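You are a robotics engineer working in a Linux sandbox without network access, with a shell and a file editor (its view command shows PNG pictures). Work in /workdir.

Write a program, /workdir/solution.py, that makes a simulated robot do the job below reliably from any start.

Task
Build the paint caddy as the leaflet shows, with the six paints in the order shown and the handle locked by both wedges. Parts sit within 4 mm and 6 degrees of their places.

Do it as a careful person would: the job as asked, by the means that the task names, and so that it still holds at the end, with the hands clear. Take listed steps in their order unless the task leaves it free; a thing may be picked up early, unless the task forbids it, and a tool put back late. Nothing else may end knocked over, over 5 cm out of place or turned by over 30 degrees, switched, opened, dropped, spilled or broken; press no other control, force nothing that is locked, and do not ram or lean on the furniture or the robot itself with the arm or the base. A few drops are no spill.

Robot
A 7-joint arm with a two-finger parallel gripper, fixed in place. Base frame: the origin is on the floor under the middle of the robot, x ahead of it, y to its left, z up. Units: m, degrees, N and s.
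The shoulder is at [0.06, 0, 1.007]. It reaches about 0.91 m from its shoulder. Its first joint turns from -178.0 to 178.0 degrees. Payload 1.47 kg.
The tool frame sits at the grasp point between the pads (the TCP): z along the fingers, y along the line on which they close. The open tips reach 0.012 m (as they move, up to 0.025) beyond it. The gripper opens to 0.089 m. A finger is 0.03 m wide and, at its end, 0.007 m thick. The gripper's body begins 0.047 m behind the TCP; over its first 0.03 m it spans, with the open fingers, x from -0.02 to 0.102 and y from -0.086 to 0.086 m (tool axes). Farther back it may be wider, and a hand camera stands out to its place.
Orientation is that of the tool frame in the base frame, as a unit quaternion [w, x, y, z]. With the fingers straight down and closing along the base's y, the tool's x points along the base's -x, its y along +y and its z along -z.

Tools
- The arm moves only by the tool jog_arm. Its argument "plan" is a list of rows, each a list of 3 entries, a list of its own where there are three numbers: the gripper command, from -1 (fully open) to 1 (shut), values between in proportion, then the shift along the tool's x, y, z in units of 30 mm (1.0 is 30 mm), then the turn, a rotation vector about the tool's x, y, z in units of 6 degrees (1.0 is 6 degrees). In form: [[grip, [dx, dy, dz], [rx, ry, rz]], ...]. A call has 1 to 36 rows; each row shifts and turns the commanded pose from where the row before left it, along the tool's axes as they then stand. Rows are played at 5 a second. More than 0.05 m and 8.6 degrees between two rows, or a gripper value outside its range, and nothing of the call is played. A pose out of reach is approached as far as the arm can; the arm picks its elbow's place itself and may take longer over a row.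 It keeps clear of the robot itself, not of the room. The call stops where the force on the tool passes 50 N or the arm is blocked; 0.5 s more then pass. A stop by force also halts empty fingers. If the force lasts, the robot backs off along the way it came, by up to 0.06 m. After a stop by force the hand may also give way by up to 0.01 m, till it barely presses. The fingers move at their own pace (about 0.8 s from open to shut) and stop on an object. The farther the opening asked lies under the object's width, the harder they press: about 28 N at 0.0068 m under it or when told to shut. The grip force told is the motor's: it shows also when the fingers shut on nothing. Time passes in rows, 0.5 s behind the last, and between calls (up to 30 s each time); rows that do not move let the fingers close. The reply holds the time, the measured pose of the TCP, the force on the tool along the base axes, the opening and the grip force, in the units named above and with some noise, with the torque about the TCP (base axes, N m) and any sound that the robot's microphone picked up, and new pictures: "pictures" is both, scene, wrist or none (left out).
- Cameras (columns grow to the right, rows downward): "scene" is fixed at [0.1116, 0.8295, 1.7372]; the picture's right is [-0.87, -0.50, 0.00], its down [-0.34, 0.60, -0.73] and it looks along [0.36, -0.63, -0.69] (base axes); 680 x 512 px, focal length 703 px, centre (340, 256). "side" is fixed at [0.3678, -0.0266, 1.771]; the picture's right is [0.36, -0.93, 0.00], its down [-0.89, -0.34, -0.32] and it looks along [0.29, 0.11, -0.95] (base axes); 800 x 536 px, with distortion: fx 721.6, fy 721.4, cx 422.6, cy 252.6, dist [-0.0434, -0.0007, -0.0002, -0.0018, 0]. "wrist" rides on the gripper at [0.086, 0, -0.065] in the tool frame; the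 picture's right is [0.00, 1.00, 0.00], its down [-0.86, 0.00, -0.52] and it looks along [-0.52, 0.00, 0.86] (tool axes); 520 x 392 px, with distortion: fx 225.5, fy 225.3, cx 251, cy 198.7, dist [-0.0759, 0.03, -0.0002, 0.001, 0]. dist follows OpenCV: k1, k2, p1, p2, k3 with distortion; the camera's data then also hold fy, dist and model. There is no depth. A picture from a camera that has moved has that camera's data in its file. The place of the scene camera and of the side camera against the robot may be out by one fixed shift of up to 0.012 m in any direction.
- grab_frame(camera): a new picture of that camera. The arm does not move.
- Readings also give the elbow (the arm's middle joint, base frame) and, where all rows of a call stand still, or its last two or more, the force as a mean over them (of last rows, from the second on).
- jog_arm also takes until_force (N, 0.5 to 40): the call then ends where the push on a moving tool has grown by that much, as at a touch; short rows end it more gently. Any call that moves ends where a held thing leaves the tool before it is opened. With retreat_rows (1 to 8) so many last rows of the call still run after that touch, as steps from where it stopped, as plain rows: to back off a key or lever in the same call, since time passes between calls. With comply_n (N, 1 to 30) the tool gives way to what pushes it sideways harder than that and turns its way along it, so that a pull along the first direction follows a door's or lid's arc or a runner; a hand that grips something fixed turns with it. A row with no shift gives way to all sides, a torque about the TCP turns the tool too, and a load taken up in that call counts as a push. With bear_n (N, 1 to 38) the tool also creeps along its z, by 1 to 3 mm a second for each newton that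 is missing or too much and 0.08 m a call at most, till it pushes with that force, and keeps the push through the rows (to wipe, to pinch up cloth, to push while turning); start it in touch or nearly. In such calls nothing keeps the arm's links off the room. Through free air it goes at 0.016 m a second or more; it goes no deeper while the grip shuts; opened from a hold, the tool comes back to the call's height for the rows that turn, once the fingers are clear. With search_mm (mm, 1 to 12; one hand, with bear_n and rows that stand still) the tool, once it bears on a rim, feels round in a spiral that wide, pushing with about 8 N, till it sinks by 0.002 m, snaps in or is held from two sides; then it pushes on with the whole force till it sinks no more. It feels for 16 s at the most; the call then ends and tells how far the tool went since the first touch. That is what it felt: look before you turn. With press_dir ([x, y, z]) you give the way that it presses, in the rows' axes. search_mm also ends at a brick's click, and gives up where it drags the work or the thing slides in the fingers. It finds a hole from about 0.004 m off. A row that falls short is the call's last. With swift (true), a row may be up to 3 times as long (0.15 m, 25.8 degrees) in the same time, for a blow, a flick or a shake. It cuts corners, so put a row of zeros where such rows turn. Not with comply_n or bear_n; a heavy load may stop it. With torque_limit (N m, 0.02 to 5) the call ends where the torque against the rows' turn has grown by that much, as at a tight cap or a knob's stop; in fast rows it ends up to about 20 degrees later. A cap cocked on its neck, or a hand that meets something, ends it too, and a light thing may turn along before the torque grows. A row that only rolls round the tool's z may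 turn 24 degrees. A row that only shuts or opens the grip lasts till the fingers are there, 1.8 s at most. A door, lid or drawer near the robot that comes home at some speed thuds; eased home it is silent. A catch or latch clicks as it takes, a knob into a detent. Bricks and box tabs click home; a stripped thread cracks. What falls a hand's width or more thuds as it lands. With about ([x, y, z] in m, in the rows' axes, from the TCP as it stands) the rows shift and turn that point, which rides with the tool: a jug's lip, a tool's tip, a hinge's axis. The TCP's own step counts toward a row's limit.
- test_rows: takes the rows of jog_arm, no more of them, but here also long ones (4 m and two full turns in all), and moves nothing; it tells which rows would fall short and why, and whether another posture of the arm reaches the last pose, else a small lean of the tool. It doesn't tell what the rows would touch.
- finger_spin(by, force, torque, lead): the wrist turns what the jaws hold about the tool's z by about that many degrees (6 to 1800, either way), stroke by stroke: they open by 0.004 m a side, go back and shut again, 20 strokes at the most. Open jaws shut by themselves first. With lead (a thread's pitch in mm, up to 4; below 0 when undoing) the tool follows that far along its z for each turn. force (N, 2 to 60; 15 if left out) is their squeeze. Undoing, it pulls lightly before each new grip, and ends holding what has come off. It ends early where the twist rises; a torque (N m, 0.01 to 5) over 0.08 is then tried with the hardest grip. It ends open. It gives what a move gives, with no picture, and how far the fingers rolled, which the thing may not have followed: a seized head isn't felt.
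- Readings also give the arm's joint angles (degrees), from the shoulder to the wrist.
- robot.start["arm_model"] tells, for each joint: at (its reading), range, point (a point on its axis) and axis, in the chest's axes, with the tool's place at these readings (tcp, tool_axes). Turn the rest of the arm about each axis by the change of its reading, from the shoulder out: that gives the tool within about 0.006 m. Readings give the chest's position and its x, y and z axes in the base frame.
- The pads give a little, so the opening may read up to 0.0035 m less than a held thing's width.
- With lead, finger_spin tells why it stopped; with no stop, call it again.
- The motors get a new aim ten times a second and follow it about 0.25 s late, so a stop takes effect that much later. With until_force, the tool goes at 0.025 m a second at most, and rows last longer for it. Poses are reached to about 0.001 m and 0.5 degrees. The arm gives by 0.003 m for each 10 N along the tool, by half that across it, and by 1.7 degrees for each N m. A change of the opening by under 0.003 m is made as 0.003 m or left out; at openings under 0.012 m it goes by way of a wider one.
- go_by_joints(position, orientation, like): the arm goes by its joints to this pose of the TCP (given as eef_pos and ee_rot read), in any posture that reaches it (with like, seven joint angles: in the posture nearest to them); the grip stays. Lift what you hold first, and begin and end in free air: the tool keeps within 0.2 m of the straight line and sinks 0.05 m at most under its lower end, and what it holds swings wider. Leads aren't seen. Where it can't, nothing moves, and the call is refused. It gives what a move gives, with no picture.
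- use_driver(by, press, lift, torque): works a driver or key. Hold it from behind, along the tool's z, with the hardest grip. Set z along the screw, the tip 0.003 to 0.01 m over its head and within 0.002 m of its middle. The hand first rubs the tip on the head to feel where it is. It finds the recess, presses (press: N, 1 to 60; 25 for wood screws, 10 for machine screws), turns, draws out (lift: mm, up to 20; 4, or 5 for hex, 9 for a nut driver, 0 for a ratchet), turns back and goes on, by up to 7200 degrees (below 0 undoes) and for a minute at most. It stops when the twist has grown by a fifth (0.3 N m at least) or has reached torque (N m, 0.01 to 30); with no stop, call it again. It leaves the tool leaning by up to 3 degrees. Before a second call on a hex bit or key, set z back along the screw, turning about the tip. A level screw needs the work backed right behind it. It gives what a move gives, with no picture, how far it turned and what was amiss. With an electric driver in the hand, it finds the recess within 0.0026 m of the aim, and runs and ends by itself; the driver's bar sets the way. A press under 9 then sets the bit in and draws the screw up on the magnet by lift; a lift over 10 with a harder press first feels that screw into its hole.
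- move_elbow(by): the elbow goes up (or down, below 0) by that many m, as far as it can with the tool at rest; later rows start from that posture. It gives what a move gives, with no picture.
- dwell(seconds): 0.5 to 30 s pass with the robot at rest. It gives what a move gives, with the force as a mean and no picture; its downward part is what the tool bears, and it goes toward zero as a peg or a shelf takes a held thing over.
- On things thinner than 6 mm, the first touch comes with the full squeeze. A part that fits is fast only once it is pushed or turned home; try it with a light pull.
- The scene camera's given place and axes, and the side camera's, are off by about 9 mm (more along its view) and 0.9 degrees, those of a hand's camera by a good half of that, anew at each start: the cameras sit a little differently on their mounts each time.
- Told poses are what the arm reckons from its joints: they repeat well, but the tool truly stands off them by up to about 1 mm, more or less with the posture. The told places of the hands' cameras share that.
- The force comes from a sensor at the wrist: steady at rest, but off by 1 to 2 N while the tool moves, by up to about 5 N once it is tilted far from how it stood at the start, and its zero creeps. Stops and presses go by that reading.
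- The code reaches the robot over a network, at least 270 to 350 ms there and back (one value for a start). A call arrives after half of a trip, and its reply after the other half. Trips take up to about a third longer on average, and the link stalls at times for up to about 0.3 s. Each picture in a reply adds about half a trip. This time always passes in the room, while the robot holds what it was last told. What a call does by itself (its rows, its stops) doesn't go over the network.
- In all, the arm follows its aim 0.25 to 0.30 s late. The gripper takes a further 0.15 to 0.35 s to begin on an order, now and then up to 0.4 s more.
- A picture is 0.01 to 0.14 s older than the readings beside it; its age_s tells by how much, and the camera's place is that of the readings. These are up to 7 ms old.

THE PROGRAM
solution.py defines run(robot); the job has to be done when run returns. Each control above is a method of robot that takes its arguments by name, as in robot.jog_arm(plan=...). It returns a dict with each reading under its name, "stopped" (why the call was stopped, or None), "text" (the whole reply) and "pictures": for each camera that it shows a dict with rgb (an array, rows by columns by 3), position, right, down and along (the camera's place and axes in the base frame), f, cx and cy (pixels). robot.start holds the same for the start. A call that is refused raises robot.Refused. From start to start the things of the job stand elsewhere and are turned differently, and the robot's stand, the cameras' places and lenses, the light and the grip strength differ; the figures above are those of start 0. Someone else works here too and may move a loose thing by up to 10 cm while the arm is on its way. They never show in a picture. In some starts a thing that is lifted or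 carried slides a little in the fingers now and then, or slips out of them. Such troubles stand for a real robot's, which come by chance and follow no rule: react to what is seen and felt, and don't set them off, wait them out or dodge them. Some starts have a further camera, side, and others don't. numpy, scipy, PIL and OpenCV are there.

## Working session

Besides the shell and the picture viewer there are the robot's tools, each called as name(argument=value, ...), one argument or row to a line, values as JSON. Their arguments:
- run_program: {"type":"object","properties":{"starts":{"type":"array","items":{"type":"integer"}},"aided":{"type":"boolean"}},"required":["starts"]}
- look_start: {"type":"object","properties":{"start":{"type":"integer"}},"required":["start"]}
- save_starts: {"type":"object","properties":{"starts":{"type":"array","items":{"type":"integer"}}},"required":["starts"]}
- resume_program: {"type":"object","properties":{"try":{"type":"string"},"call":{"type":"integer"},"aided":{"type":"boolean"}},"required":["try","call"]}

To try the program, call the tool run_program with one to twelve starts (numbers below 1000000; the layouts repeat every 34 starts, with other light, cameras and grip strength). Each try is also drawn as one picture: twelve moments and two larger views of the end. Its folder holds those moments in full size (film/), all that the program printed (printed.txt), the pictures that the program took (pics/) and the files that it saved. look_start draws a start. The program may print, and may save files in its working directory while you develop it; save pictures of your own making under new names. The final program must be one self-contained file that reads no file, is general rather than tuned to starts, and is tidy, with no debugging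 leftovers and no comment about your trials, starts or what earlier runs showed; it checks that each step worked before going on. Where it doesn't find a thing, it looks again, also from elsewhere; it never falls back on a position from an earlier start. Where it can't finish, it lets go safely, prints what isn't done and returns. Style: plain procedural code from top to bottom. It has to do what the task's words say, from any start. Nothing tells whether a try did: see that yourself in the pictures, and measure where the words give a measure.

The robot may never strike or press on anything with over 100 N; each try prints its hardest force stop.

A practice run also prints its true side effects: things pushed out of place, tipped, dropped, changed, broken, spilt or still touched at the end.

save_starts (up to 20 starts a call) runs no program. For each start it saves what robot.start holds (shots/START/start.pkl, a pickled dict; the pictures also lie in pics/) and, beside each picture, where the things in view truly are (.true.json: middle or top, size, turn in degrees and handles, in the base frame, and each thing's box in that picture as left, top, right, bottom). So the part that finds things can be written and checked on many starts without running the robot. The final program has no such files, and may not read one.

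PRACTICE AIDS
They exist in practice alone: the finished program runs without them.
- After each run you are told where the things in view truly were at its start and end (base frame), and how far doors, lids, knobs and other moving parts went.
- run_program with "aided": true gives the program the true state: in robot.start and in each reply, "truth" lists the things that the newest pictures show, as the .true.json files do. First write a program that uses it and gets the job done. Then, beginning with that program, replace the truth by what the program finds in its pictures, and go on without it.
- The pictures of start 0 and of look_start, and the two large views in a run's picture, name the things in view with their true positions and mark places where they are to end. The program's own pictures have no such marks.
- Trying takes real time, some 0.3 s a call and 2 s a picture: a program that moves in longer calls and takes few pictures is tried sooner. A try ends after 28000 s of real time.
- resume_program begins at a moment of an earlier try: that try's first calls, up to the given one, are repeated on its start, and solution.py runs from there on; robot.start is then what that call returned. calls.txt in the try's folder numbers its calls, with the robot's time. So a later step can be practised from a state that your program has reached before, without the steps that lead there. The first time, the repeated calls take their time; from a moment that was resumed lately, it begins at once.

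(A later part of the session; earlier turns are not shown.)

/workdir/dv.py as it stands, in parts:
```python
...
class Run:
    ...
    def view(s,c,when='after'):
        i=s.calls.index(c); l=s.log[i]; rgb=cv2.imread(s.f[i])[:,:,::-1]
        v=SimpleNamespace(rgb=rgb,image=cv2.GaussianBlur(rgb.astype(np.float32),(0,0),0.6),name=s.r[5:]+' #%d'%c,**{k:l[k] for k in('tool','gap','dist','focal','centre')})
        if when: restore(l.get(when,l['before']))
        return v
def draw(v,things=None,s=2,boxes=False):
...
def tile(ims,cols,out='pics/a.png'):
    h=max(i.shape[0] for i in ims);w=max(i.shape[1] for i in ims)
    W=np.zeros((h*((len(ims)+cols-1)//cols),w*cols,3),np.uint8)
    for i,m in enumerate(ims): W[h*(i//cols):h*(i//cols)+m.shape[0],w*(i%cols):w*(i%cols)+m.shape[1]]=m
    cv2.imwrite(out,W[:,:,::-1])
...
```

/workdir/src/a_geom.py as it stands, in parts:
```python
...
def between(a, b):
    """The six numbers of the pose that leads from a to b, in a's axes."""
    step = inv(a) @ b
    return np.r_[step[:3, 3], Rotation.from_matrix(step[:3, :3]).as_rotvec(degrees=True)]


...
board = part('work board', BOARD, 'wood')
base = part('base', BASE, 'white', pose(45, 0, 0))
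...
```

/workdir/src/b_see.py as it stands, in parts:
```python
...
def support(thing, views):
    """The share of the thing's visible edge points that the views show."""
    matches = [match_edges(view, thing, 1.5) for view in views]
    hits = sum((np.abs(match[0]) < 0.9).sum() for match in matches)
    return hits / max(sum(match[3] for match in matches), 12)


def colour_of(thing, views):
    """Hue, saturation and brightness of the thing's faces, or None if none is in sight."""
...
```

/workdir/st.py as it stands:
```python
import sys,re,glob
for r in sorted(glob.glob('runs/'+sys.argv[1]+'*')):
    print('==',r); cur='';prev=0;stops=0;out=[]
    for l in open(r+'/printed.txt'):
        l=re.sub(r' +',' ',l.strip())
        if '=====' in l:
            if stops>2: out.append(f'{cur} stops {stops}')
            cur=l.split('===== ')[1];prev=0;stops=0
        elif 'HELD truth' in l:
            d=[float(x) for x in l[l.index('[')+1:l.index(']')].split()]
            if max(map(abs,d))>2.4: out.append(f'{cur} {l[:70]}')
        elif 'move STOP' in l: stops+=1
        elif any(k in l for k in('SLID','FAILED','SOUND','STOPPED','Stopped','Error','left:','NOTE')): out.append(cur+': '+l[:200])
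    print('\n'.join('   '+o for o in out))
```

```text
truly, at the start (base frame, m): caddy side middle [0.647, 0.315, 0.774], turned -90.0 degrees; caddy side middle [0.702, 0.315, 0.774], turned -90.0 degrees; caddy divider middle [0.757, 0.315, 0.774], turned -90.0 degrees; bottle deck middle [0.725, -0.195, 0.762], turned -90.0 degrees; sealed red paint middle [0.612, -0.265, 0.799], turned -82.0 degrees; sealed orange paint middle [0.542, -0.125, 0.799], turned -104.0 degrees; sealed yellow paint middle [0.612, -0.195, 0.799], turned -70.0 degrees; sealed green paint middle [0.542, -0.265, 0.799], turned -95.0 degrees; sealed blue paint middle [0.612, -0.125, 0.799], turned -78.0 degrees; sealed purple paint middle [0.542, -0.195, 0.799], turned -108.0 degrees; caddy handle middle [0.552, 0.06, 0.765], turned -90.0 degrees; handle wedge middle [0.557, 0.275, 0.778], turned -90.0 degrees; handle wedge middle [0.557, 0.35, 0.778], turned -90.0 degrees; paint caddy work board middle [0.647, 0.06, 0.757], turned -90.0 degrees; caddy base middle [0.692, 0.06, 0.836], turned -90.0 degrees
truly, at the end (base frame, m): caddy side middle [0.646, 0.059, 0.783], turned -90.0 degrees; caddy side middle [0.74, 0.06, 0.783], turned -90.0 degrees; caddy divider middle [0.696, 0.062, 0.791], turned -77.0 degrees; bottle deck middle [0.693, 0.06, 0.82], turned -90.0 degrees; sealed red paint middle [0.612, -0.265, 0.799], turned -82.0 degrees; sealed orange paint middle [0.542, -0.125, 0.799], turned -104.0 degrees; sealed yellow paint middle [0.612, -0.195, 0.799], turned -70.0 degrees; sealed green paint middle [0.542, -0.265, 0.799], turned -95.0 degrees; sealed blue paint middle [0.612, -0.125, 0.799], turned -78.0 degrees; sealed purple paint middle [0.542, -0.195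, 0.799], turned -108.0 degrees; caddy handle middle [0.552, 0.06, 0.765], turned -90.0 degrees; handle wedge middle [0.557, 0.275, 0.778], turned -90.0 degrees; handle wedge middle [0.557, 0.35, 0.778], turned -90.0 degrees; caddy base middle [0.693, 0.06, 0.836], turned -90.0 degrees; paint caddy work board middle [0.647, 0.06, 0.757], turned -90.0 degrees; paint caddy leaflet middle [0.951, 0.004, 0.873], turned -97.0 degrees
.] -108.0 0
#98 t210    truth caddy handle [-141.    0.   16.] -90.0 0
#98 t210    truth handle wedge [-136.  215.   29.] -90.0 0
#98 t210    truth handle wedge [-136.  290.   29.] -90.0 0
#98 t210    truth caddy base [ 0.  0. 87.] -90.0 0
#98 t210    truth paint caddy work board [-46.   0.   8.] -90.0 0
#98 t210    truth paint caddy leaflet [258. -56. 124.] -97.0 0
#98 t210 ===== deck
#102 t218   fit deck  [-0.17 -0.3   0.01 -0.    0.   -0.07] sup 0.99 [  32.97 -255.07    9.85   -0.      0.     -0.05]
#104 t224   move ok   [  33.16 -227.6    25.28    0.23    0.     40.88] err [ 0.43 -0.25 -0.43  0.22  0.08  0.07] F [0.0, 0.4, 0.3] [-0.06, 0.01, 0.01]  
#105 t225   fit deck  [ 0.72  0.23  0.28 -0.    0.   -0.07] sup 0.92 [  32.99 -254.84   10.12   -0.      0.     -0.12]
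#107 t228   shut 48.599999999999994 24.9 [0.5, 0.1, 2.2]
#109 t232    HELD truth-est [ 0.08  0.01 -0.22] yaw -90.0 tilt 0 est [ 0.18 -0.    0.15]
#109 t232   fit deck HELD [ 0.71  0.31  0.   -0.01 -0.01  0.53] sup 0.86 
#111 t238   move ok   [  0.37   1.17 179.33   0.04   0.1    0.08] err [ 1.04 -0.62  0.65  0.1  -0.05 -0.08] F [-0.2, 0.6, -0.5] [-0.07, -0.03, 0.01]  
#112 t239    HELD truth-est [-0.65 -0.5  -0.62] yaw -90.0 tilt 0 est [-0.04  0.14  0.11]
#112 t239   fit deck HELD [-0.16 -0.08  0.   -0.05 -0.   -0.04] sup 0.85 
#112 t239   fit base  [ 0.44  0.16  0.1  -0.   -0.    0.07] sup 0.87 
#114 t245   move ok   [  0.18   0.36 160.61   0.     0.07   0.05] err [ 0.37 -0.15 -0.61  0.05 -0.05 -0.05] F [-0.3, 0.7, -0.6] [-0.1, -0.01, -0.01]  
#115 t253   move STOP [ 0.48  0.46 73.51  0.    0.07  0.05] err [ 0.66 -0.03 -0.14  0.05 -0.05 -0.05] F [0.1, 0.3, -0.4] [-0.04, 0.01, 0.0]  
#119 t259    truth caddy divider [ 3.  2. 42.] -77.0 77
#119 t259    truth bottle deck [ 0.  0. 71.] -90.0 5
#119 t259   fit base  [ 0.28 -0.33  0.13  0.   -0.    0.  ] sup 0.76 
#119 t259   fit deck  [-0.42  0.09  5.52  2.64  0.37  0.06] sup 0.66 [-0.21  0.88 65.39  2.65  0.44  0.11]
#119 t259 FAILED deck Trouble the deck does not sit in its place at [ -0.43  27.45 159.72   0.04   0.07  41.58] 
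Stopped: the deck does not sit in its place
#119 t259 end ['divider', 'deck', 'green paint', 'blue paint', 'purple paint', 'red paint', 'orange paint', 'yellow paint', 'handle', 'left wedge', 'right wedge']
 
 
 
 
 
 
 
 
 
 
 
 
 
 
 
 
 
 
 
 
 
 
 
 
 
 
 
 
 
 

left: ['divider', 'deck', 'green paint', 'blue paint', 'purple paint', 'red paint', 'orange paint', 'yellow paint', 'handle', 'left wedge', 'right wedge']

start 18: the program ran to its end; ended at 732 s after 358 calls; force stops 0; side effects: none; picture: runs/016_start18/film.png
truly, at the start (base frame, m): caddy side middle [0.597, 0.265, 0.774], turned -90.0 degrees; caddy side middle [0.652, 0.265, 0.774], turned -90.0 degrees; caddy divider middle [0.707, 0.265, 0.774], turned -90.0 degrees; bottle deck middle [0.675, -0.245, 0.762], turned -90.0 degrees; sealed red paint middle [0.562, -0.315, 0.799], turned -82.0 degrees; sealed orange paint middle [0.492, -0.175, 0.799], turned -104.0 degrees; sealed yellow paint middle [0.562, -0.245, 0.799], turned -70.0 degrees; sealed green paint middle [0.492, -0.315, 0.799], turned -95.0 degrees; sealed blue paint middle [0.562, -0.175, 0.799], turned -78.0 degrees; sealed purple paint middle [0.492, -0.245, 0.799], turned -108.0 degrees; caddy handle middle [0.502, 0.01, 0.765], turned -90.0 degrees; handle wedge middle [0.507, 0.225, 0.778], turned -90.0 degrees; handle wedge middle [0.507, 0.3, 0.778], turned -90.0 degrees
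truly, at the end (base frame, m): caddy side middle [0.595, 0.266, 0.774], turned -90.0 degrees; caddy side middle [0.69, 0.01, 0.783], turned -90.0 degrees; caddy divider middle [0.643, 0.009, 0.783], turned -90.0 degrees; bottle deck middle [0.643, 0.009, 0.812], turned -90.0 degrees; sealed red paint middle [0.62, 0.063, 0.808], turned -82.0 degrees; sealed orange paint middle [0.62, 0.009, 0.808], turned -104.0 degrees; sealed yellow paint middle [0.62, -0.045, 0.808], turned -70.0 degrees; sealed green paint middle [0.666, 0.063, 0.808], turned -98.0 degrees; sealed blue paint middle [0.551, -0.069, 0.799], turned -80.0 degrees; sealed purple paint middle [0.666, -0.044, 0.808], turned -108.0 degrees; caddy handle middle [0.642, 0.01, 0.905], turned -90.0 degrees; handle wedge middle [0.641, -0.09, 0.914], turned -90.0 degrees; handle wedge middle [0.641, 0.109, 0.914], turned -90.0 degrees; caddy base middle [0.642, 0.01, 0.836], turned -90.0 degrees; paint caddy work board middle [0.597, 0.01, 0.757], turned -90.0 degrees; paint caddy leaflet middle [0.952, -0.083, 0.873], turned -80.0 degrees
0.   -0.   -0.03] sup 0.88 [ -1.2   -0.13 149.84  -0.     0.     0.03]
#335 t685   fit left wedge  [ 0.25  0.31 -0.01 -0.01  0.07 -0.16] sup 0.72 [ -0.15  99.51 137.97   0.11  -0.16  -0.17]
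#335 t685 ===== right wedge
#339 t691   fit right wedge  [ 0.41  0.37  0.01 -0.    0.   -2.14] sup 0.95 [-134.88  215.19    1.98   -0.      0.     -0.55]
#341 t696   move ok   [-135.02  215.18   69.45    0.12    0.11   -0.35] err [-0.14  0.    0.03  0.12 -0.12 -0.2 ] F [0.7, -0.2, 0.3] [0.05, 0.11, 0.01]  
#342 t697   fit right wedge  [ 0.56 -0.02  0.   -0.    0.   -0.74] sup 0.87 [-135.02  214.48    1.97   -0.      0.      0.7 ]
#344 t700   shut 6.0 20.3 [0.6, -0.6, 0.4]
#347 t706    HELD truth-est [-0.32 -0.65 -1.17] yaw -91.0 tilt 0 est [ 0.08  0.04 -0.85]
#347 t706   fit right wedge HELD [ 0.1   0.06  0.   -0.    0.    0.  ] sup 0.42 
#349 t712   move ok   [ -1.47 -99.62 180.84  -0.34  -0.23  -0.35] err [-0.59 -0.22 -0.83 -0.34  0.23  0.35] F [0.3, 0.2, 0.2] [0.0, 0.04, 0.02]  
#350 t714    HELD truth-est [ 0.31 -1.11 -1.37] yaw -90.0 tilt 0 est [-0.22 -0.22 -0.29]
#350 t714   fit right wedge HELD [-0.01  0.   -0.    0.   -0.   -0.  ] sup 0.50 
#350 t714   fit deck  [-0.38 -0.68  0.14  0.   -0.    0.11] sup 0.96 [ 0.21 -0.8  60.1   0.    0.    0.17]
#350 t714   fit base  [-0.47  0.6   0.16 -0.   -0.    0.06] sup 0.71 
#350 t714   fit handle  [-0.14 -0.23 -0.08  0.   -0.    0.01] sup 0.94 [ -1.34  -0.36 149.76   0.     0.     0.04]
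#352 t720   move ok   [ -1.2  -99.64 155.01   0.24  -0.    -0.01] err [ 0.07  0.25 -0.01  0.24  0.    0.01] F [0.5, 0.0, 0.6] [0.02, 0.07, 0.02]  
#353 t722   move ok   [ -0.93 -99.41 142.11   0.01   0.11  -0.01] err [ 0.47 -0.25 -0.11  0.01 -0.11  0.01] F [1.9, -0.4, 0.2] [0.07, -0.08, 0.01]  
#354 t725   move ok   [ -0.84 -99.91 137.61   0.01   0.11  -0.01] err [ 0.57  0.25 -2.61  0.01 -0.11  0.01] F [-1.0, 0.3, 4.9] [0.04, 0.05, 0.02]  
#358 t731    truth handle wedge [  -1. -100.  165.] -90.0 0
#358 t731   fit deck  [-0.2  -0.41  0.07  0.   -0.    0.05] sup 0.96 [ 0.26 -1.01 59.9   0.    0.   -0.01]
#358 t731   fit base  [-0.45  0.83  0.11 -0.   -0.   -0.  ] sup 0.72 
#358 t731   fit handle  [ 0.02  0.08 -0.11 -0.   -0.   -0.1 ] sup 0.97 [ -1.32  -0.29 149.79   0.    -0.    -0.06]
#358 t731   fit right wedge  [-0.25 -0.2   0.1  -0.15  0.11 -0.81] sup 0.97 [ -0.87 -99.92 137.98  -0.14   0.22  -0.81]
#358 t731 end ['front side', 'blue paint']
 
 
 
 
 
 
 
 
 
 
 
 
 
 
 
 
 
 
 
 
 
 
 
 
 
 
 
 
 
 

left: ['front side', 'blue paint']
```

```bash
cd /workdir; python st.py 016
```

```text
== runs/016_start1
   handle: SLID [ 0.21 -0.17 -1.6 -0. 0.01 -0.16] 0.8354430379746836
   right wedge: left: []
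== runs/016_start11
   back side: #60 t125 SOUND [-0.0001, 0.0001, 1.0071]
   back side: #60 t125 STOPPED stopped in row 11: the held thing left the tool; the commanded pose is now the measured one
   back side: #60 t125 FAILED back side Dropped it slipped out of the fingers at [ 16.72 199.56 246. -0.25 -0.12 90.17] 0.0]
   blue paint #154 t317 HELD truth-est [-0.03 -1.05 2.92] yaw -80.0 tilt 0 est [-0. 
   blue paint: SLID [ 0.57 -0.12 2.13 0. 0.01 -0. ] 0.7413793103448276
   red paint #202 t412 HELD truth-est [-0.03 1.15 5.18] yaw -81.0 tilt 0 est [0.12 
   red paint: SLID [ 0.13 -0. 4.62 -0.02 -0. -0. ] 0.7966101694915254
   handle: #272 t549 STOPPED stopped in row 10: the held thing left the tool; the commanded pose is now the measured one
   handle: #272 t549 FAILED handle Dropped it slipped out of the fingers at [-106.6 -62.38 220.18 -0.13 0.13 -89.73] t_torque: [-0.03, 0.1, 0.01]
   handle: Stopped: it slipped out of the fingers
   handle: left: ['back side', 'handle', 'left wedge', 'right wedge']
== runs/016_start12
   front side: SLID [-0.09 -0.48 -1.75 -0. 0.01 -0.14] 0.9
   back side #61 t133 HELD truth-est [-0.55 0.04 13.59] yaw -90.0 tilt 0 est [-0.11
   back side: SLID [ 0.32 0.31 13.03 -0. 0.01 -0.04] 0.8095238095238095
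   divider: SLID [-2.83 0.12 5.48 0.06 0. -0.26] 0.7272727272727273
   divider stops 4
   green paint #155 t324 HELD truth-est [0.46 0.31 9.68] yaw -99.0 tilt 0 est [-0.02 
   green paint: SLID [ 0.14 -0.25 8.72 -0.12 0.02 -0. ] 0.6833333333333333
   handle: SLID [-0.19 0.04 -1.54 -0. -0.02 0.04] 0.8333333333333334
   right wedge: left: []
== runs/016_start13
   divider #94 t199 HELD truth-est [-0.23 0.3 8.15] yaw -76.0 tilt 0 est [-0.05 -
   divider: SLID [-0.03 -0.13 8.87 0. 0. -0.14] 0.8378378378378378
   orange paint: SLID [ 0.14 -0.23 -1.66 -0.05 0.01 -0. ] 0.8070175438596491
   handle: #288 t600 STOPPED stopped in row 7: the held thing left the tool; the commanded pose is now the measured one
   handle: #288 t600 FAILED handle Dropped it slipped out of the fingers at [-141.43 -23.81 210.56 -0.01 -0. -90.01] ist_torque: [0.04, -0.06, 0.0]
   handle: Stopped: it slipped out of the fingers
   handle: left: ['handle', 'left wedge', 'right wedge']
== runs/016_start15
   divider stops 7
   left wedge: #408 t804 FAILED left wedge Trouble the left wedge could not be picked up at [-135.2 288.84 69.43 0.01 0.2 -0.43]
   left wedge: Stopped: the left wedge could not be picked up
   left wedge: left: ['left wedge', 'right wedge']
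== runs/016_start16
   divider: #93 t201 SOUND n: [0.0001, -0.0, 1.0071]
   divider: #93 t201 STOPPED stopped in row 20: the held thing left the tool; the commanded pose is now the measured one
   divider: #93 t201 FAILED divider Dropped it slipped out of the fingers at [ 7.78 -26.91 246.68 0. 0.27 104.24] 2, 0.0]
   deck: #119 t259 FAILED deck Trouble the deck does not sit in its place at [ -0.43 27.45 159.72 0.04 0.07 41.58]
   deck: Stopped: the deck does not sit in its place
   deck: left: ['divider', 'deck', 'green paint', 'blue paint', 'purple paint', 'red paint', 'orange paint', 'yellow paint', 'handle', 'left wedge', 'right wedge']
== runs/016_start18
   front side #32 t73 HELD truth-est [ 1.25 0.61 14.95] yaw -90.0 tilt 1 est [-0.05 
   front side: SLID [-0.17 0.05 13.15 -0.07 -0. 0.04] 0.66
   front side: #33 t75 STOPPED stopped in row 4: the held thing left the tool; the commanded pose is now the measured one
   front side: #33 t75 FAILED front side Dropped it slipped out of the fingers at [-79.89 255.34 92.45 0.13 -0.12 90.03] [0.01, 0.1, 0.02]
   green paint #130 t282 HELD truth-est [-1.46 -0.23 6.32] yaw -98.0 tilt 0 est [-0.1
   green paint: SLID [-0.44 -0.17 7.94 -0.03 -0.01 0. ] 0.9
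   blue paint: #152 t327 SOUND osition: [0.0001, 0.0001, 1.007]
   blue paint: #152 t327 STOPPED stopped in row 13: the held thing left the tool; the commanded pose is now the measured one
   blue paint: #152 t327 FAILED blue paint Dropped it slipped out of the fingers at [-79.47 -35.56 227.02 -0.11 0. -0.18] .12, -0.01]
   handle: SLID [ 0.04 -0.28 1.78 -0. -0. -0.06] 0.8390804597701149
   handle #266 t559 HELD truth-est [-0.73 -0.46 -3.13] yaw -90.0 tilt 0 est [-0.
   handle: SLID [ 0.31 0.31 -2.53 0. 0.01 0.09] 0.8481012658227848
   right wedge: left: ['front side', 'blue paint']
== runs/016_start5
   handle: SLID [ 0.22 -0.05 1.75 -0. -0.02 -0.12] 0.8840579710144928
   handle: SLID [-0.1 0.04 -2.36 0. 0. 0.1 ] 0.8181818181818182
   right wedge: left: []
== runs/016_start6
   divider: SLID [ 0.01 0.12 2.84 0. -0. 0.15] 0.6944444444444444
   divider #88 t184 HELD truth-est [ 0.73 0.19 -4.17] yaw -76.0 tilt 0 est [ 0.28
   divider #92 t193 HELD truth-est [ 0. 0.06 -4.16] yaw -89.0 tilt 0 est [0.08 0.
   divider #96 t200 HELD truth-est [ 0.4 0.68 -3.34] yaw -89.0 tilt 0 est [0.13 0
   yellow paint: SLID [ 0.57 -0.13 -1.81 0.02 -0.01 -0. ] 0.8275862068965517
   right wedge: left: []
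== runs/016_start7
   front side stops 4
   divider: SLID [ 0.35 0.38 -1.83 0. 0.01 0.13] 1.0
   green paint: #154 t326 SOUND on: [0.0, 0.0002, 1.0069]
   green paint: #154 t326 STOPPED stopped in row 18: the held thing left the tool; the commanded pose is now the measured one
   green paint: #154 t326 FAILED green paint Dropped it slipped out of the fingers at [-87.23 -36.35 226.98 -0.51 0. -90.08] 01, 0.0]
   blue paint: #171 t358 STOPPED stopped in row 9: the held thing left the tool; the commanded pose is now the measured one
   blue paint: #171 t358 FAILED blue paint Dropped it slipped out of the fingers at [ -99.02 -111.5 227.48 -0.12 -0.11 0.12] ue: [-0.04, -0.04, -0.01]
   handle: #284 t587 STOPPED stopped in row 6: the held thing left the tool; the commanded pose is now the measured one
   handle: #284 t587 FAILED handle Dropped it slipped out of the fingers at [-142.04 24.52 179.94 0. 0. 90.19] torque: [-0.06, 0.0, -0.01]
   handle: Stopped: it slipped out of the fingers
   handle: left: ['green paint', 'blue paint', 'handle', 'left wedge', 'right wedge']
== runs/016_start8
   back side #59 t130 HELD truth-est [-2.28 -0.58 12.84] yaw -90.0 tilt 2 est [ 0.1
   back side: SLID [-0.01 -0.41 5.01 -0. 0. -0.07] 0.6666666666666666
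   back side: #60 t133 STOPPED stopped in row 5: the held thing left the tool; the commanded pose is now the measured one
   back side: #60 t133 FAILED back side Dropped it slipped out of the fingers at [-66.42 228.34 87.64 -0.13 -0.12 89.74] t_torque: [0.01, -0.04, 0.0]
   divider #88 t191 HELD truth-est [-2.44 1.35 0.72] yaw -89.0 tilt 4 est [-0.01 
   divider #92 t198 HELD truth-est [-2.74 1.07 1.21] yaw -90.0 tilt 3 est [-0.02 
   divider #96 t204 HELD truth-est [-2.7 0.16 1.09] yaw -91.0 tilt 1 est [ 0.18 -
   divider #100 t209 HELD truth-est [-2.69 0.12 1.08] yaw -91.0 tilt 1 est [-0.07
   divider #108 t221 HELD truth-est [-2.55 -0.05 1.08] yaw -91.0 tilt 1 est [-0.0
   divider #112 t227 HELD truth-est [-2.7 -0.48 1.17] yaw -92.0 tilt 1 est [ 0.15
   divider: #142 t273 FAILED divider Trouble the divider does not go in at [ -0.55 -27.58 128.11 0.39 -0.37 90.05]
   divider: Stopped: the divider does not go in
   divider: left: ['back side', 'divider', 'deck', 'green paint', 'blue paint', 'purple paint', 'red paint', 'orange paint', 'yellow paint', 'handle', 'left wedge', 'right wedge']
== runs/016_start9
   front side: SLID [-0.07 -0.1 -2.23 -0.01 0. 0.07] 0.8478260869565217
   front side stops 4
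   divider: SLID [ 0.01 0.07 2.52 0. -0. -0.26] 0.4722222222222222
   divider: #111 t226 STOPPED stopped in row 2: the held thing left the tool; the commanded pose is now the measured one
   divider: #111 t226 FAILED divider Dropped it slipped out of the fingers at [ -0.83 -25.51 121.04 0.26 -0.38 89.55] ue: [-0.05, 0.01, 0.0]
   deck: #137 t282 FAILED deck Trouble the deck does not sit in its place at [ -0.29 27.33 154.14 0.12 -0.38 41.49]
   deck: Stopped: the deck does not sit in its place
   deck: left: ['divider', 'deck', 'green paint', 'blue paint', 'purple paint', 'red paint', 'orange paint', 'yellow paint', 'handle', 'left wedge', 'right wedge']
```

```bash
cd /workdir && cat > dv2.py <<'EOF'
import sys
from dv import *
s=float(sys.argv[1]); ims=[]
for a in sys.argv[3:]:
    r,c=a.split(':'); R=Run(r); c=min(R.calls,key=lambda k:abs(k-int(c.rstrip('n'))))
    ims.append(draw(R.view(c),things=[] if a.endswith('n') else None,s=s))
tile(ims,int(sys.argv[2]))
EOF
python dv2.py 1.25 3 016_start11:65n 016_start16:98n 016_start9:116n 016_start9:108 016_start15:372 016_start8:88; grep -n "" runs/016_start9/printed.txt | grep -v "truth [a-z]" | sed -n '/===== divider/,/FAILED/p' | cut -c1-170 | tail -14
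```

```text
62:#94 t189   fit divider  [ 0.    0.99 -0.02 -0.   -0.   -0.08] sup 0.73 [ 65.25 254.47  -0.54  -0.     0.    -0.11]
63:#96 t192   shut 6.0 26.7 [0.3, 0.4, 0.0]
64:#98 t196    HELD truth-est [ 0.6   0.   -1.05] yaw -90.0 tilt 0 est [-0.48  0.28  0.03]
65:#98 t196   fit divider HELD [-0.08 -0.39 -0.   -0.07 -0.    0.21] sup 0.78 
66:#100 t202   move STOP [-79.45 255.57  -0.41  -0.07   0.23  -0.27] err [ 0.47  0.31  0.12  0.16 -0.07  0.26] F [0.3, 0.3, 0.6] [-0.11, 0.03, 0.02]  
67:#103 t207   shut 6.0 27.0 [0.1, 0.2, -0.3]
69:   SLID [ 0.01  0.07  2.52  0.   -0.   -0.26] 0.4722222222222222
70:#106 t215   fit base  [ 0.31  0.05  0.11  0.   -0.   -0.09] sup 0.86 
71:#108 t222   move ok   [-0.61  0.1  68.17  0.   -0.02 14.23] err [ 0.24 -0.48 -0.27 -0.02 -0.   -0.23] F [1.6, -0.2, 1.2] [-0.06, -0.08, 0.17]  
72:#109 t223   move ok   [-0.75 -0.6  66.5  -0.16 -0.16  0.59] err [-0.43 -0.65 -0.57 -0.16 -0.16 -0.59] F [1.0, -1.5, 2.0] [-0.12, 0.0, 0.26]  
74:#110 t224   fit divider HELD [ 0.13 -0.18  0.   -0.    0.    0.07] sup 0.23 
75:#110 t224   fit base  [-1.15 -0.67  0.13 -0.   -0.   -0.76] sup 0.79 
76:#111 t226   STOPPED stopped in row 2: the held thing left the tool; the commanded pose is now the measured one
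77:#111 t226 FAILED divider Dropped it slipped out of the fingers at [ -0.83 -25.51 121.04   0.26  -0.38  89.55] ue: [-0.05, 0.01, 0.0]
```

View /workdir/pics/a.png

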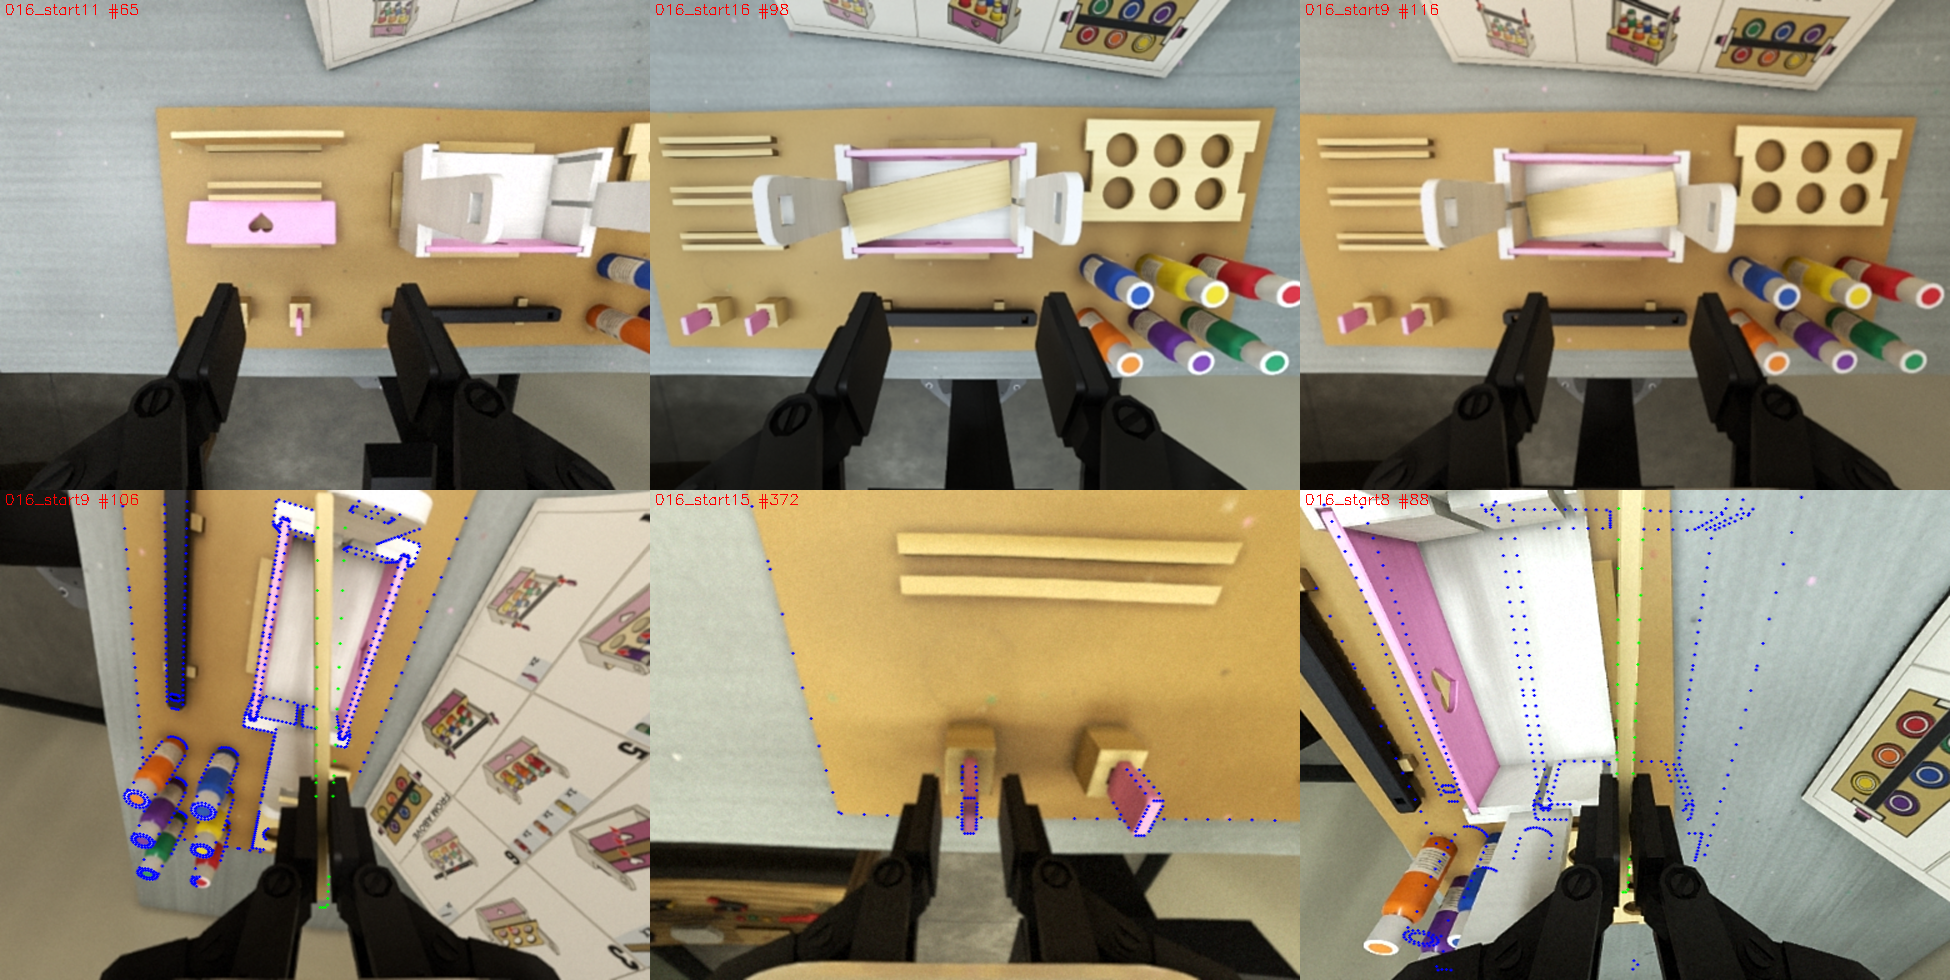

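```bash
cd /workdir && grep -v "truth sealed\|truth handle\|truth caddy [sdh]\|truth bottle\|leaflet" runs/016_start8/printed.txt | sed -n '/FAILED back/,/#88 /p' | cut -c1-150 | tail -22; python - <<'EOF'
from dv import *
R=Run('016_start15')
for c in (369,372,378,381):
    v=R.view(c); print(c,colour_of(wedges[0],[v]),support(wedges[0],[v]))
R=Run('016_start8')
for c in R.calls:
    if c<92:
        v=R.view(c)
        if base.pose is not None: print(c,'%.2f %.2f'%(support(board,[v]),support(base,[v])),between(board.pose,v.tool)[:3],end=' | ')
EOF
```

```text
chest position: [0.0, 0.0001, 1.0071]
chest axes: [[1.0, 0.0, 0.0], [0.0, 1.0, 0.0], [0.0, 0.0, 1.0]]
stopped in row 5: the held thing left the tool; the commanded pose is now the measured one
#65 t142    truth caddy base [ 0.  0. 87.] -90.0 0
#65 t142    truth paint caddy work board [-45.   0.   8.] -90.0 0
#65 t142 ===== divider
#69 t152   fit divider  [ 0.05  0.2  -0.11  0.   -0.   -0.05] sup 0.99 [ 65.73 254.36   0.36  -0.    -0.    -0.2 ]
#71 t157   move ok   [ 65.77 222.51  55.53  13.77 -13.79  88.72] err [-0.26  0.14 -0.14 -0.03 -0.42  0.31] F [-0.7, -0.5, 0.1] [0.08, -0.1, -0.04]  
#72 t158   fit divider  [ 0.28  0.66 -0.05  0.   -0.   -0.13] sup 0.81 [ 66.01 254.33   0.41  -0.    -0.    -0.33]
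#74 t161   shut 5.8999999999999995 20.4 [-0.4, -0.2, -0.5]
#76 t164    HELD truth-est [ 0.09 -0.76 -0.78] yaw -90.0 tilt 0 est [0.01 0.12 0.06]
#76 t164   fit divider HELD [-0.08  0.07  0.   -0.06 -0.    0.28] sup 0.91 
#78 t168   move STOP [-71.66 254.07  16.     0.24  -1.85   0.63] err [ 1.25  6.29 -7.47 -1.55  0.23 -1.23] F [2.4, 0.5, -0.5] [0.11, -0.16, 0.13]  
#81 t174   shut 6.8 20.9 [-0.4, -1.0, 7.0]
#84 t181    HELD truth-est [-1.26  1.23  0.91] yaw -76.0 tilt 6 est [-0.15 -1.85 14.21]
#84 t181    truth caddy base [ 0.  0. 87.] -83.0 0
#84 t181    truth paint caddy work board [-46.  -6.   8.] -83.0 0
#84 t181   fit divider HELD [0.44 0.15 0.   0.   0.   0.03] sup 0.83 
#84 t181   fit base  [-0.42  1.29 -0.06  0.    0.    0.11] sup 0.20 
#86 t188   move ok   [ 2.84  0.6  71.42  0.17 -0.36 14.05] err [-0.24  2.47 -3.3  -0.38  0.12 -0.05] F [-0.1, -0.3, -0.6] [0.04, -0.02, 0.0]  
#87 t190   move ok   [ 3.16  0.65 69.67  0.   -0.48  0.57] err [ 0.67  2.85 -3.66 -0.48 -0.   -0.57] F [0.0, -0.2, -0.7] [0.03, -0.01, 0.0]  
#88 t191    HELD truth-est [-2.44  1.35  0.72] yaw -89.0 tilt 4 est [-0.01 -0.47  0.63]
369 (np.float64(348.78068352695834), np.float32(0.37091786), np.float32(0.9892969)) 0.9428571428571428
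372 (np.float64(357.006007962954), np.float32(0.51251227), np.float32(0.6469004)) 0.6571428571428571
378 (np.float64(346.0482096756406), np.float32(0.372635), np.float32(0.94409966)) 0.8974358974358975
381 (np.float64(356.141965671568), np.float32(0.5130711), np.float32(0.6422513)) 0.8285714285714286
21 0.98 0.86 [ -19.93 -219.88  249.98] | 25 1.00 0.76 [ -0.23 255.3  126.27] | 28 0.50 0.25 [ -0.23 255.6   56.07] | 32 0.94 0.00 [ -0.93 255.1   71.67] | 34 0.96 0.89 [ -1.84   1.3  247.77] | 38 1.00 0.90 [ -2.15   0.3  122.57] | 46 0.98 0.93 [ -2.45   0.6  134.77] | 52 1.00 0.96 [ 54.85 228.75 126.27] | 55 0.83 0.00 [ 55.14 228.65  56.47] | 59 0.57 0.00 [ 55.04 229.25  71.87] | 65 0.97 0.80 [-22.15 229.42 249.87] | 69 1.00 0.71 [110.24 223.2  124.96] | 72 0.50 0.00 [110.14 222.8   55.26] | 76 0.92 0.00 [109.54 223.4   70.46] | 84 0.22 0.21 [ 53.13 -26.64 266.67] | 88 0.05 0.11 [ 46.93 -25.34 137.37] | 
```

```bash
cd /workdir && ls && wc -l src/* dev.py && cat src/a_geom.py
```

```text
body.py
c1.py
cal1.py
cal2.py
dev.py
dv.py
dv2.py
ed.py
kin.py
leaf.py
lib0.py
meas.py
mk.py
mont.py
off.py
pics
r1.py
r2.py
r3.py
runs
shots
solution.py
src
st.py
start0
t1.py
t2.py
t_hold.py
tr.py
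  157 src/a_geom.py
  255 src/b_see.py
  121 src/c_move.py
  112 src/d_find.py
  393 src/e_build.py
   85 dev.py
 1123 total
"""Builds the paint caddy: sides and divider, deck, six paints, handle, two wedges.

Lengths are in mm and angles in degrees; a pose is a 4 x 4 matrix in the robot's base frame.
A part's own frame lies under its middle, with y along its length and z up.
Parts are found by fitting their edges to pictures of the wrist camera, and put in by feel.
"""
from types import SimpleNamespace

import cv2
import numpy as np
from scipy.optimize import linear_sum_assignment
from scipy.spatial.transform import Rotation


class Trouble(Exception):
    """A step did not work."""


class Dropped(Trouble):
    """The part that was held has left the fingers."""


# ---------------------------------------------------------------- poses

def pose(x=0.0, y=0.0, z=0.0, rx=0.0, ry=0.0, rz=0.0):
    """A shift, with a turn given as a rotation vector."""
    matrix = np.eye(4)
    matrix[:3, :3] = Rotation.from_rotvec([rx, ry, rz], degrees=True).as_matrix()
    matrix[:3, 3] = x, y, z
    return matrix


def between(a, b):
    """The six numbers of the pose that leads from a to b, in a's axes."""
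    step = inv(a) @ b
    return np.r_[step[:3, 3], Rotation.from_matrix(step[:3, :3]).as_rotvec(degrees=True)]


def apply(matrix, points):
    return np.asarray(points) @ matrix[:3, :3].T + matrix[:3, 3]


def hand(x=0.0, y=0.0, z=0.0, side=0.0):
    """The tool pointing down, with its camera standing out toward the azimuth `side`."""
    return pose(x, y, z, rz=side) @ pose(rx=180)


inv = np.linalg.inv
norm = np.linalg.norm


# ---------------------------------------------------------------- the kit

def polyline(corners, spacing=4.0):
    """Points along a line through the corners, each with its direction: rows of six numbers."""
    rows = []
    for a, b in zip(np.array(corners[:-1], float), np.array(corners[1:], float)):
        count = max(2, round(norm(b - a) / spacing))
        margin = min(1.5 / norm(b - a), 0.25)
        for t in np.linspace(margin, 1 - margin, count):
            rows.append(np.r_[a + t * (b - a), (b - a) / norm(b - a)])
    return np.array(rows)


def level(z, corners, spacing=4.0):
    return polyline([(x, y, z) for x, y in corners], spacing)


def upright(x, y, low, high):
    return polyline([(x, y, low), (x, y, high)], 7.0)


def ring(x, y, z, radius, count=20):
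    angle = (np.arange(count) + 0.5) * 2 * np.pi / count
    cos, sin = np.cos(angle), np.sin(angle)
    return np.c_[x + radius * cos, y + radius * sin, z + 0 * cos, -sin, cos, 0 * cos]


def shape(edges, boxes, face, whole=()):
    """A shape from the edges, solid boxes and face points of its quarter at x, y >= 0."""
    signs = [np.array([sx, sy, 1.0]) for sx in (-1, 1) for sy in (-1, 1)]
    return SimpleNamespace(
        edges=np.vstack([line * np.r_[s, s] for s in signs for line in edges] + list(whole)),
        boxes=np.array([np.sort(np.array(box) * s, axis=0) for s in signs for box in boxes]),
        face=np.vstack([np.array(face) * s for s in signs]))


BOARD = shape([level(0, [(150, 0), (150, 380), (0, 380)], 16)], [[(0, 0, -4), (150, 380, -1)]],
              [(140, y, 0) for y in range(20, 380, 50)])
BASE = shape(
    [level(60, [(24, 95), (55, 95), (55, 80), (50.2, 80), (50.2, 85.8), (43.8, 85.8), (43.8, 80),
                (3.2, 80)]),
     level(9, [(55, 0), (55, 78)], 7), level(9, [(6, 80), (42, 80)], 7)]
    + [upright(x, 80, 12, 58) for x in (3.2, 43.8, 50.2, 55)] + [upright(55, 95, 12, 58)]
    + [upright(21.8, y, 66, 162) for y in (86, 95)]
    + [level(174, [(0, y), (10, y)]) for y in (86, 95)]
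    + [polyline([(0, y, 150), (9.3, y, 150), (9.3, y, 164), (0, y, 164)]) for y in (86, 95)],
    [[(-1, -1, 0), (55, 95, 9)], [(3.2, 80, 0), (43.8, 95, 60)], [(50.2, 80, 0), (55, 95, 60)],
     [(-1, 85.8, 0), (55, 95, 60)], [(-1, 86, 0), (21.8, 95, 150)],
     [(9.3, 86, 0), (21.8, 95, 168)], [(-1, 86, 164), (16, 95, 174)]],
    [(x, 90, 60) for x in (30, 38, 46)] + [(5, 90, 174)])
PANEL = shape(
    [level(50.2, [(3, 0), (3, 84)], 6), level(50.2, [(0, 85), (2.5, 85)]), upright(3, 85, 4, 48)],
    [[(-1, -1, 0), (3, 85, 50.2)]], [(0, y, z) for y in range(20, 80, 15) for z in (25, 42)])
DECK = shape(
    [level(6, [(55, 0), (55, 95), (22.5, 95), (22.5, 85.5), (0, 85.5)], 5)],
    [[(-1, -1, 0), (55, 85.5, 6)], [(22.5, -1, 0), (55, 95, 6)]],
    [(x, y, 6) for x in (0, 48) for y in (27, 78)],
    [ring(x, y, 6, 18) for x in (-23.5, 23.5) for y in (-54, 0, 54)])
PAINT = shape(
    [], [[(-1, -1, 0), (16, 16, 72)], [(-1, -1, 0), (12, 12, 100)]],
    [(3, 3, 100), (14, 5, 72), (5, 14, 72)], [ring(0, 0, 100, 12.75), ring(0, 0, 100, 8.7, 16)])
HANDLE = shape(
    [level(12, [(8.9, 0), (8.9, 108)], 6), level(12, [(0, 113.9), (5, 113.9)], 2),
     level(12, [(0, 95.6), (4.85, 95.6), (4.85, 103.1), (0, 103.1)])],
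    [[(-1, -1, 0), (8.9, 113.9, 12)]], [(3, y, 12) for y in range(20, 90, 15)])
WEDGE = shape(
    [level(54, [(0, 3), (9, 3)], 2), level(54, [(10.4, 0), (10.4, 2.5)]),
     polyline([(10.4, 3, 32), (10.4, 3, 51)], 4)],
    [[(-1, -1, 27), (10.4, 3, 54)]], [(x, 0, z) for x in (2, 6) for z in (35, 45)])

HUES = {'red': 355, 'orange': 30, 'yellow': 53, 'green': 150, 'blue': 218, 'purple': 277,
        'pink': 320, 'wood': 45}


def part(name, form, colour, rack=None, seat=None):
    """rack: where the work board keeps the part. seat: where it belongs in the base."""
    return SimpleNamespace(name=name, shape=form, colour=colour, rack=rack, seat=seat,
                           pose=None, height=0.0 if rack is None else rack[2, 3],
                           hold=None, done=False)


board = part('work board', BOARD, 'wood')
base = part('base', BASE, 'white', pose(45, 0, 0))
panels = [part('front side', PANEL, 'pink', pose(0, 255, 0), pose(-47, 0, 9)),
          part('back side', PANEL, 'pink', pose(55, 255, 0), pose(47, 0, 9)),
          part('divider', PANEL, 'wood', pose(110, 255, 0), pose(0, 0, 9))]
deck = part('deck', DECK, 'wood', pose(78, -255, 10), pose(0, 0, 60))
paints = [part(colour + ' paint', PAINT, colour, seat=pose(x, y, 9))
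          for x, row in ((23.5, ('green', 'blue', 'purple')), (-23.5, ('red', 'orange', 'yellow')))
          for y, colour in zip((54, 0, -54), row)]
handle = part('handle', HANDLE, 'black', pose(-95, 0, 10), pose(0, 0, 150))
wedges = [part('left wedge', WEDGE, 'pink', pose(-90, 290, 2), pose(0, 99.3, 138)),
          part('right wedge', WEDGE, 'pink', pose(-90, 215, 2), pose(0, -99.3, 138))]
STEPS = panels + [deck] + paints + [handle] + wedges
THINGS = [board, base] + STEPS
RACKED = [thing for thing in THINGS if thing.rack is not None]
KIT = SimpleNamespace(
    edges=np.vstack([BOARD.edges] + [thing.shape.edges[::3] + np.r_[thing.rack[:3, 3], 0, 0, 0]
                                     for thing in RACKED]),
    boxes=np.vstack([thing.shape.boxes + thing.rack[:3, 3] for thing in RACKED]))

# tool: the measured pose of the TCP. aim: its commanded pose. lens: the camera's pose on the tool.
arm = SimpleNamespace(robot=None, shoulder=None, tool=None, aim=None, grip=-1.0, gap=0.0,
                      lens=None, mounts=[], held=None)
```

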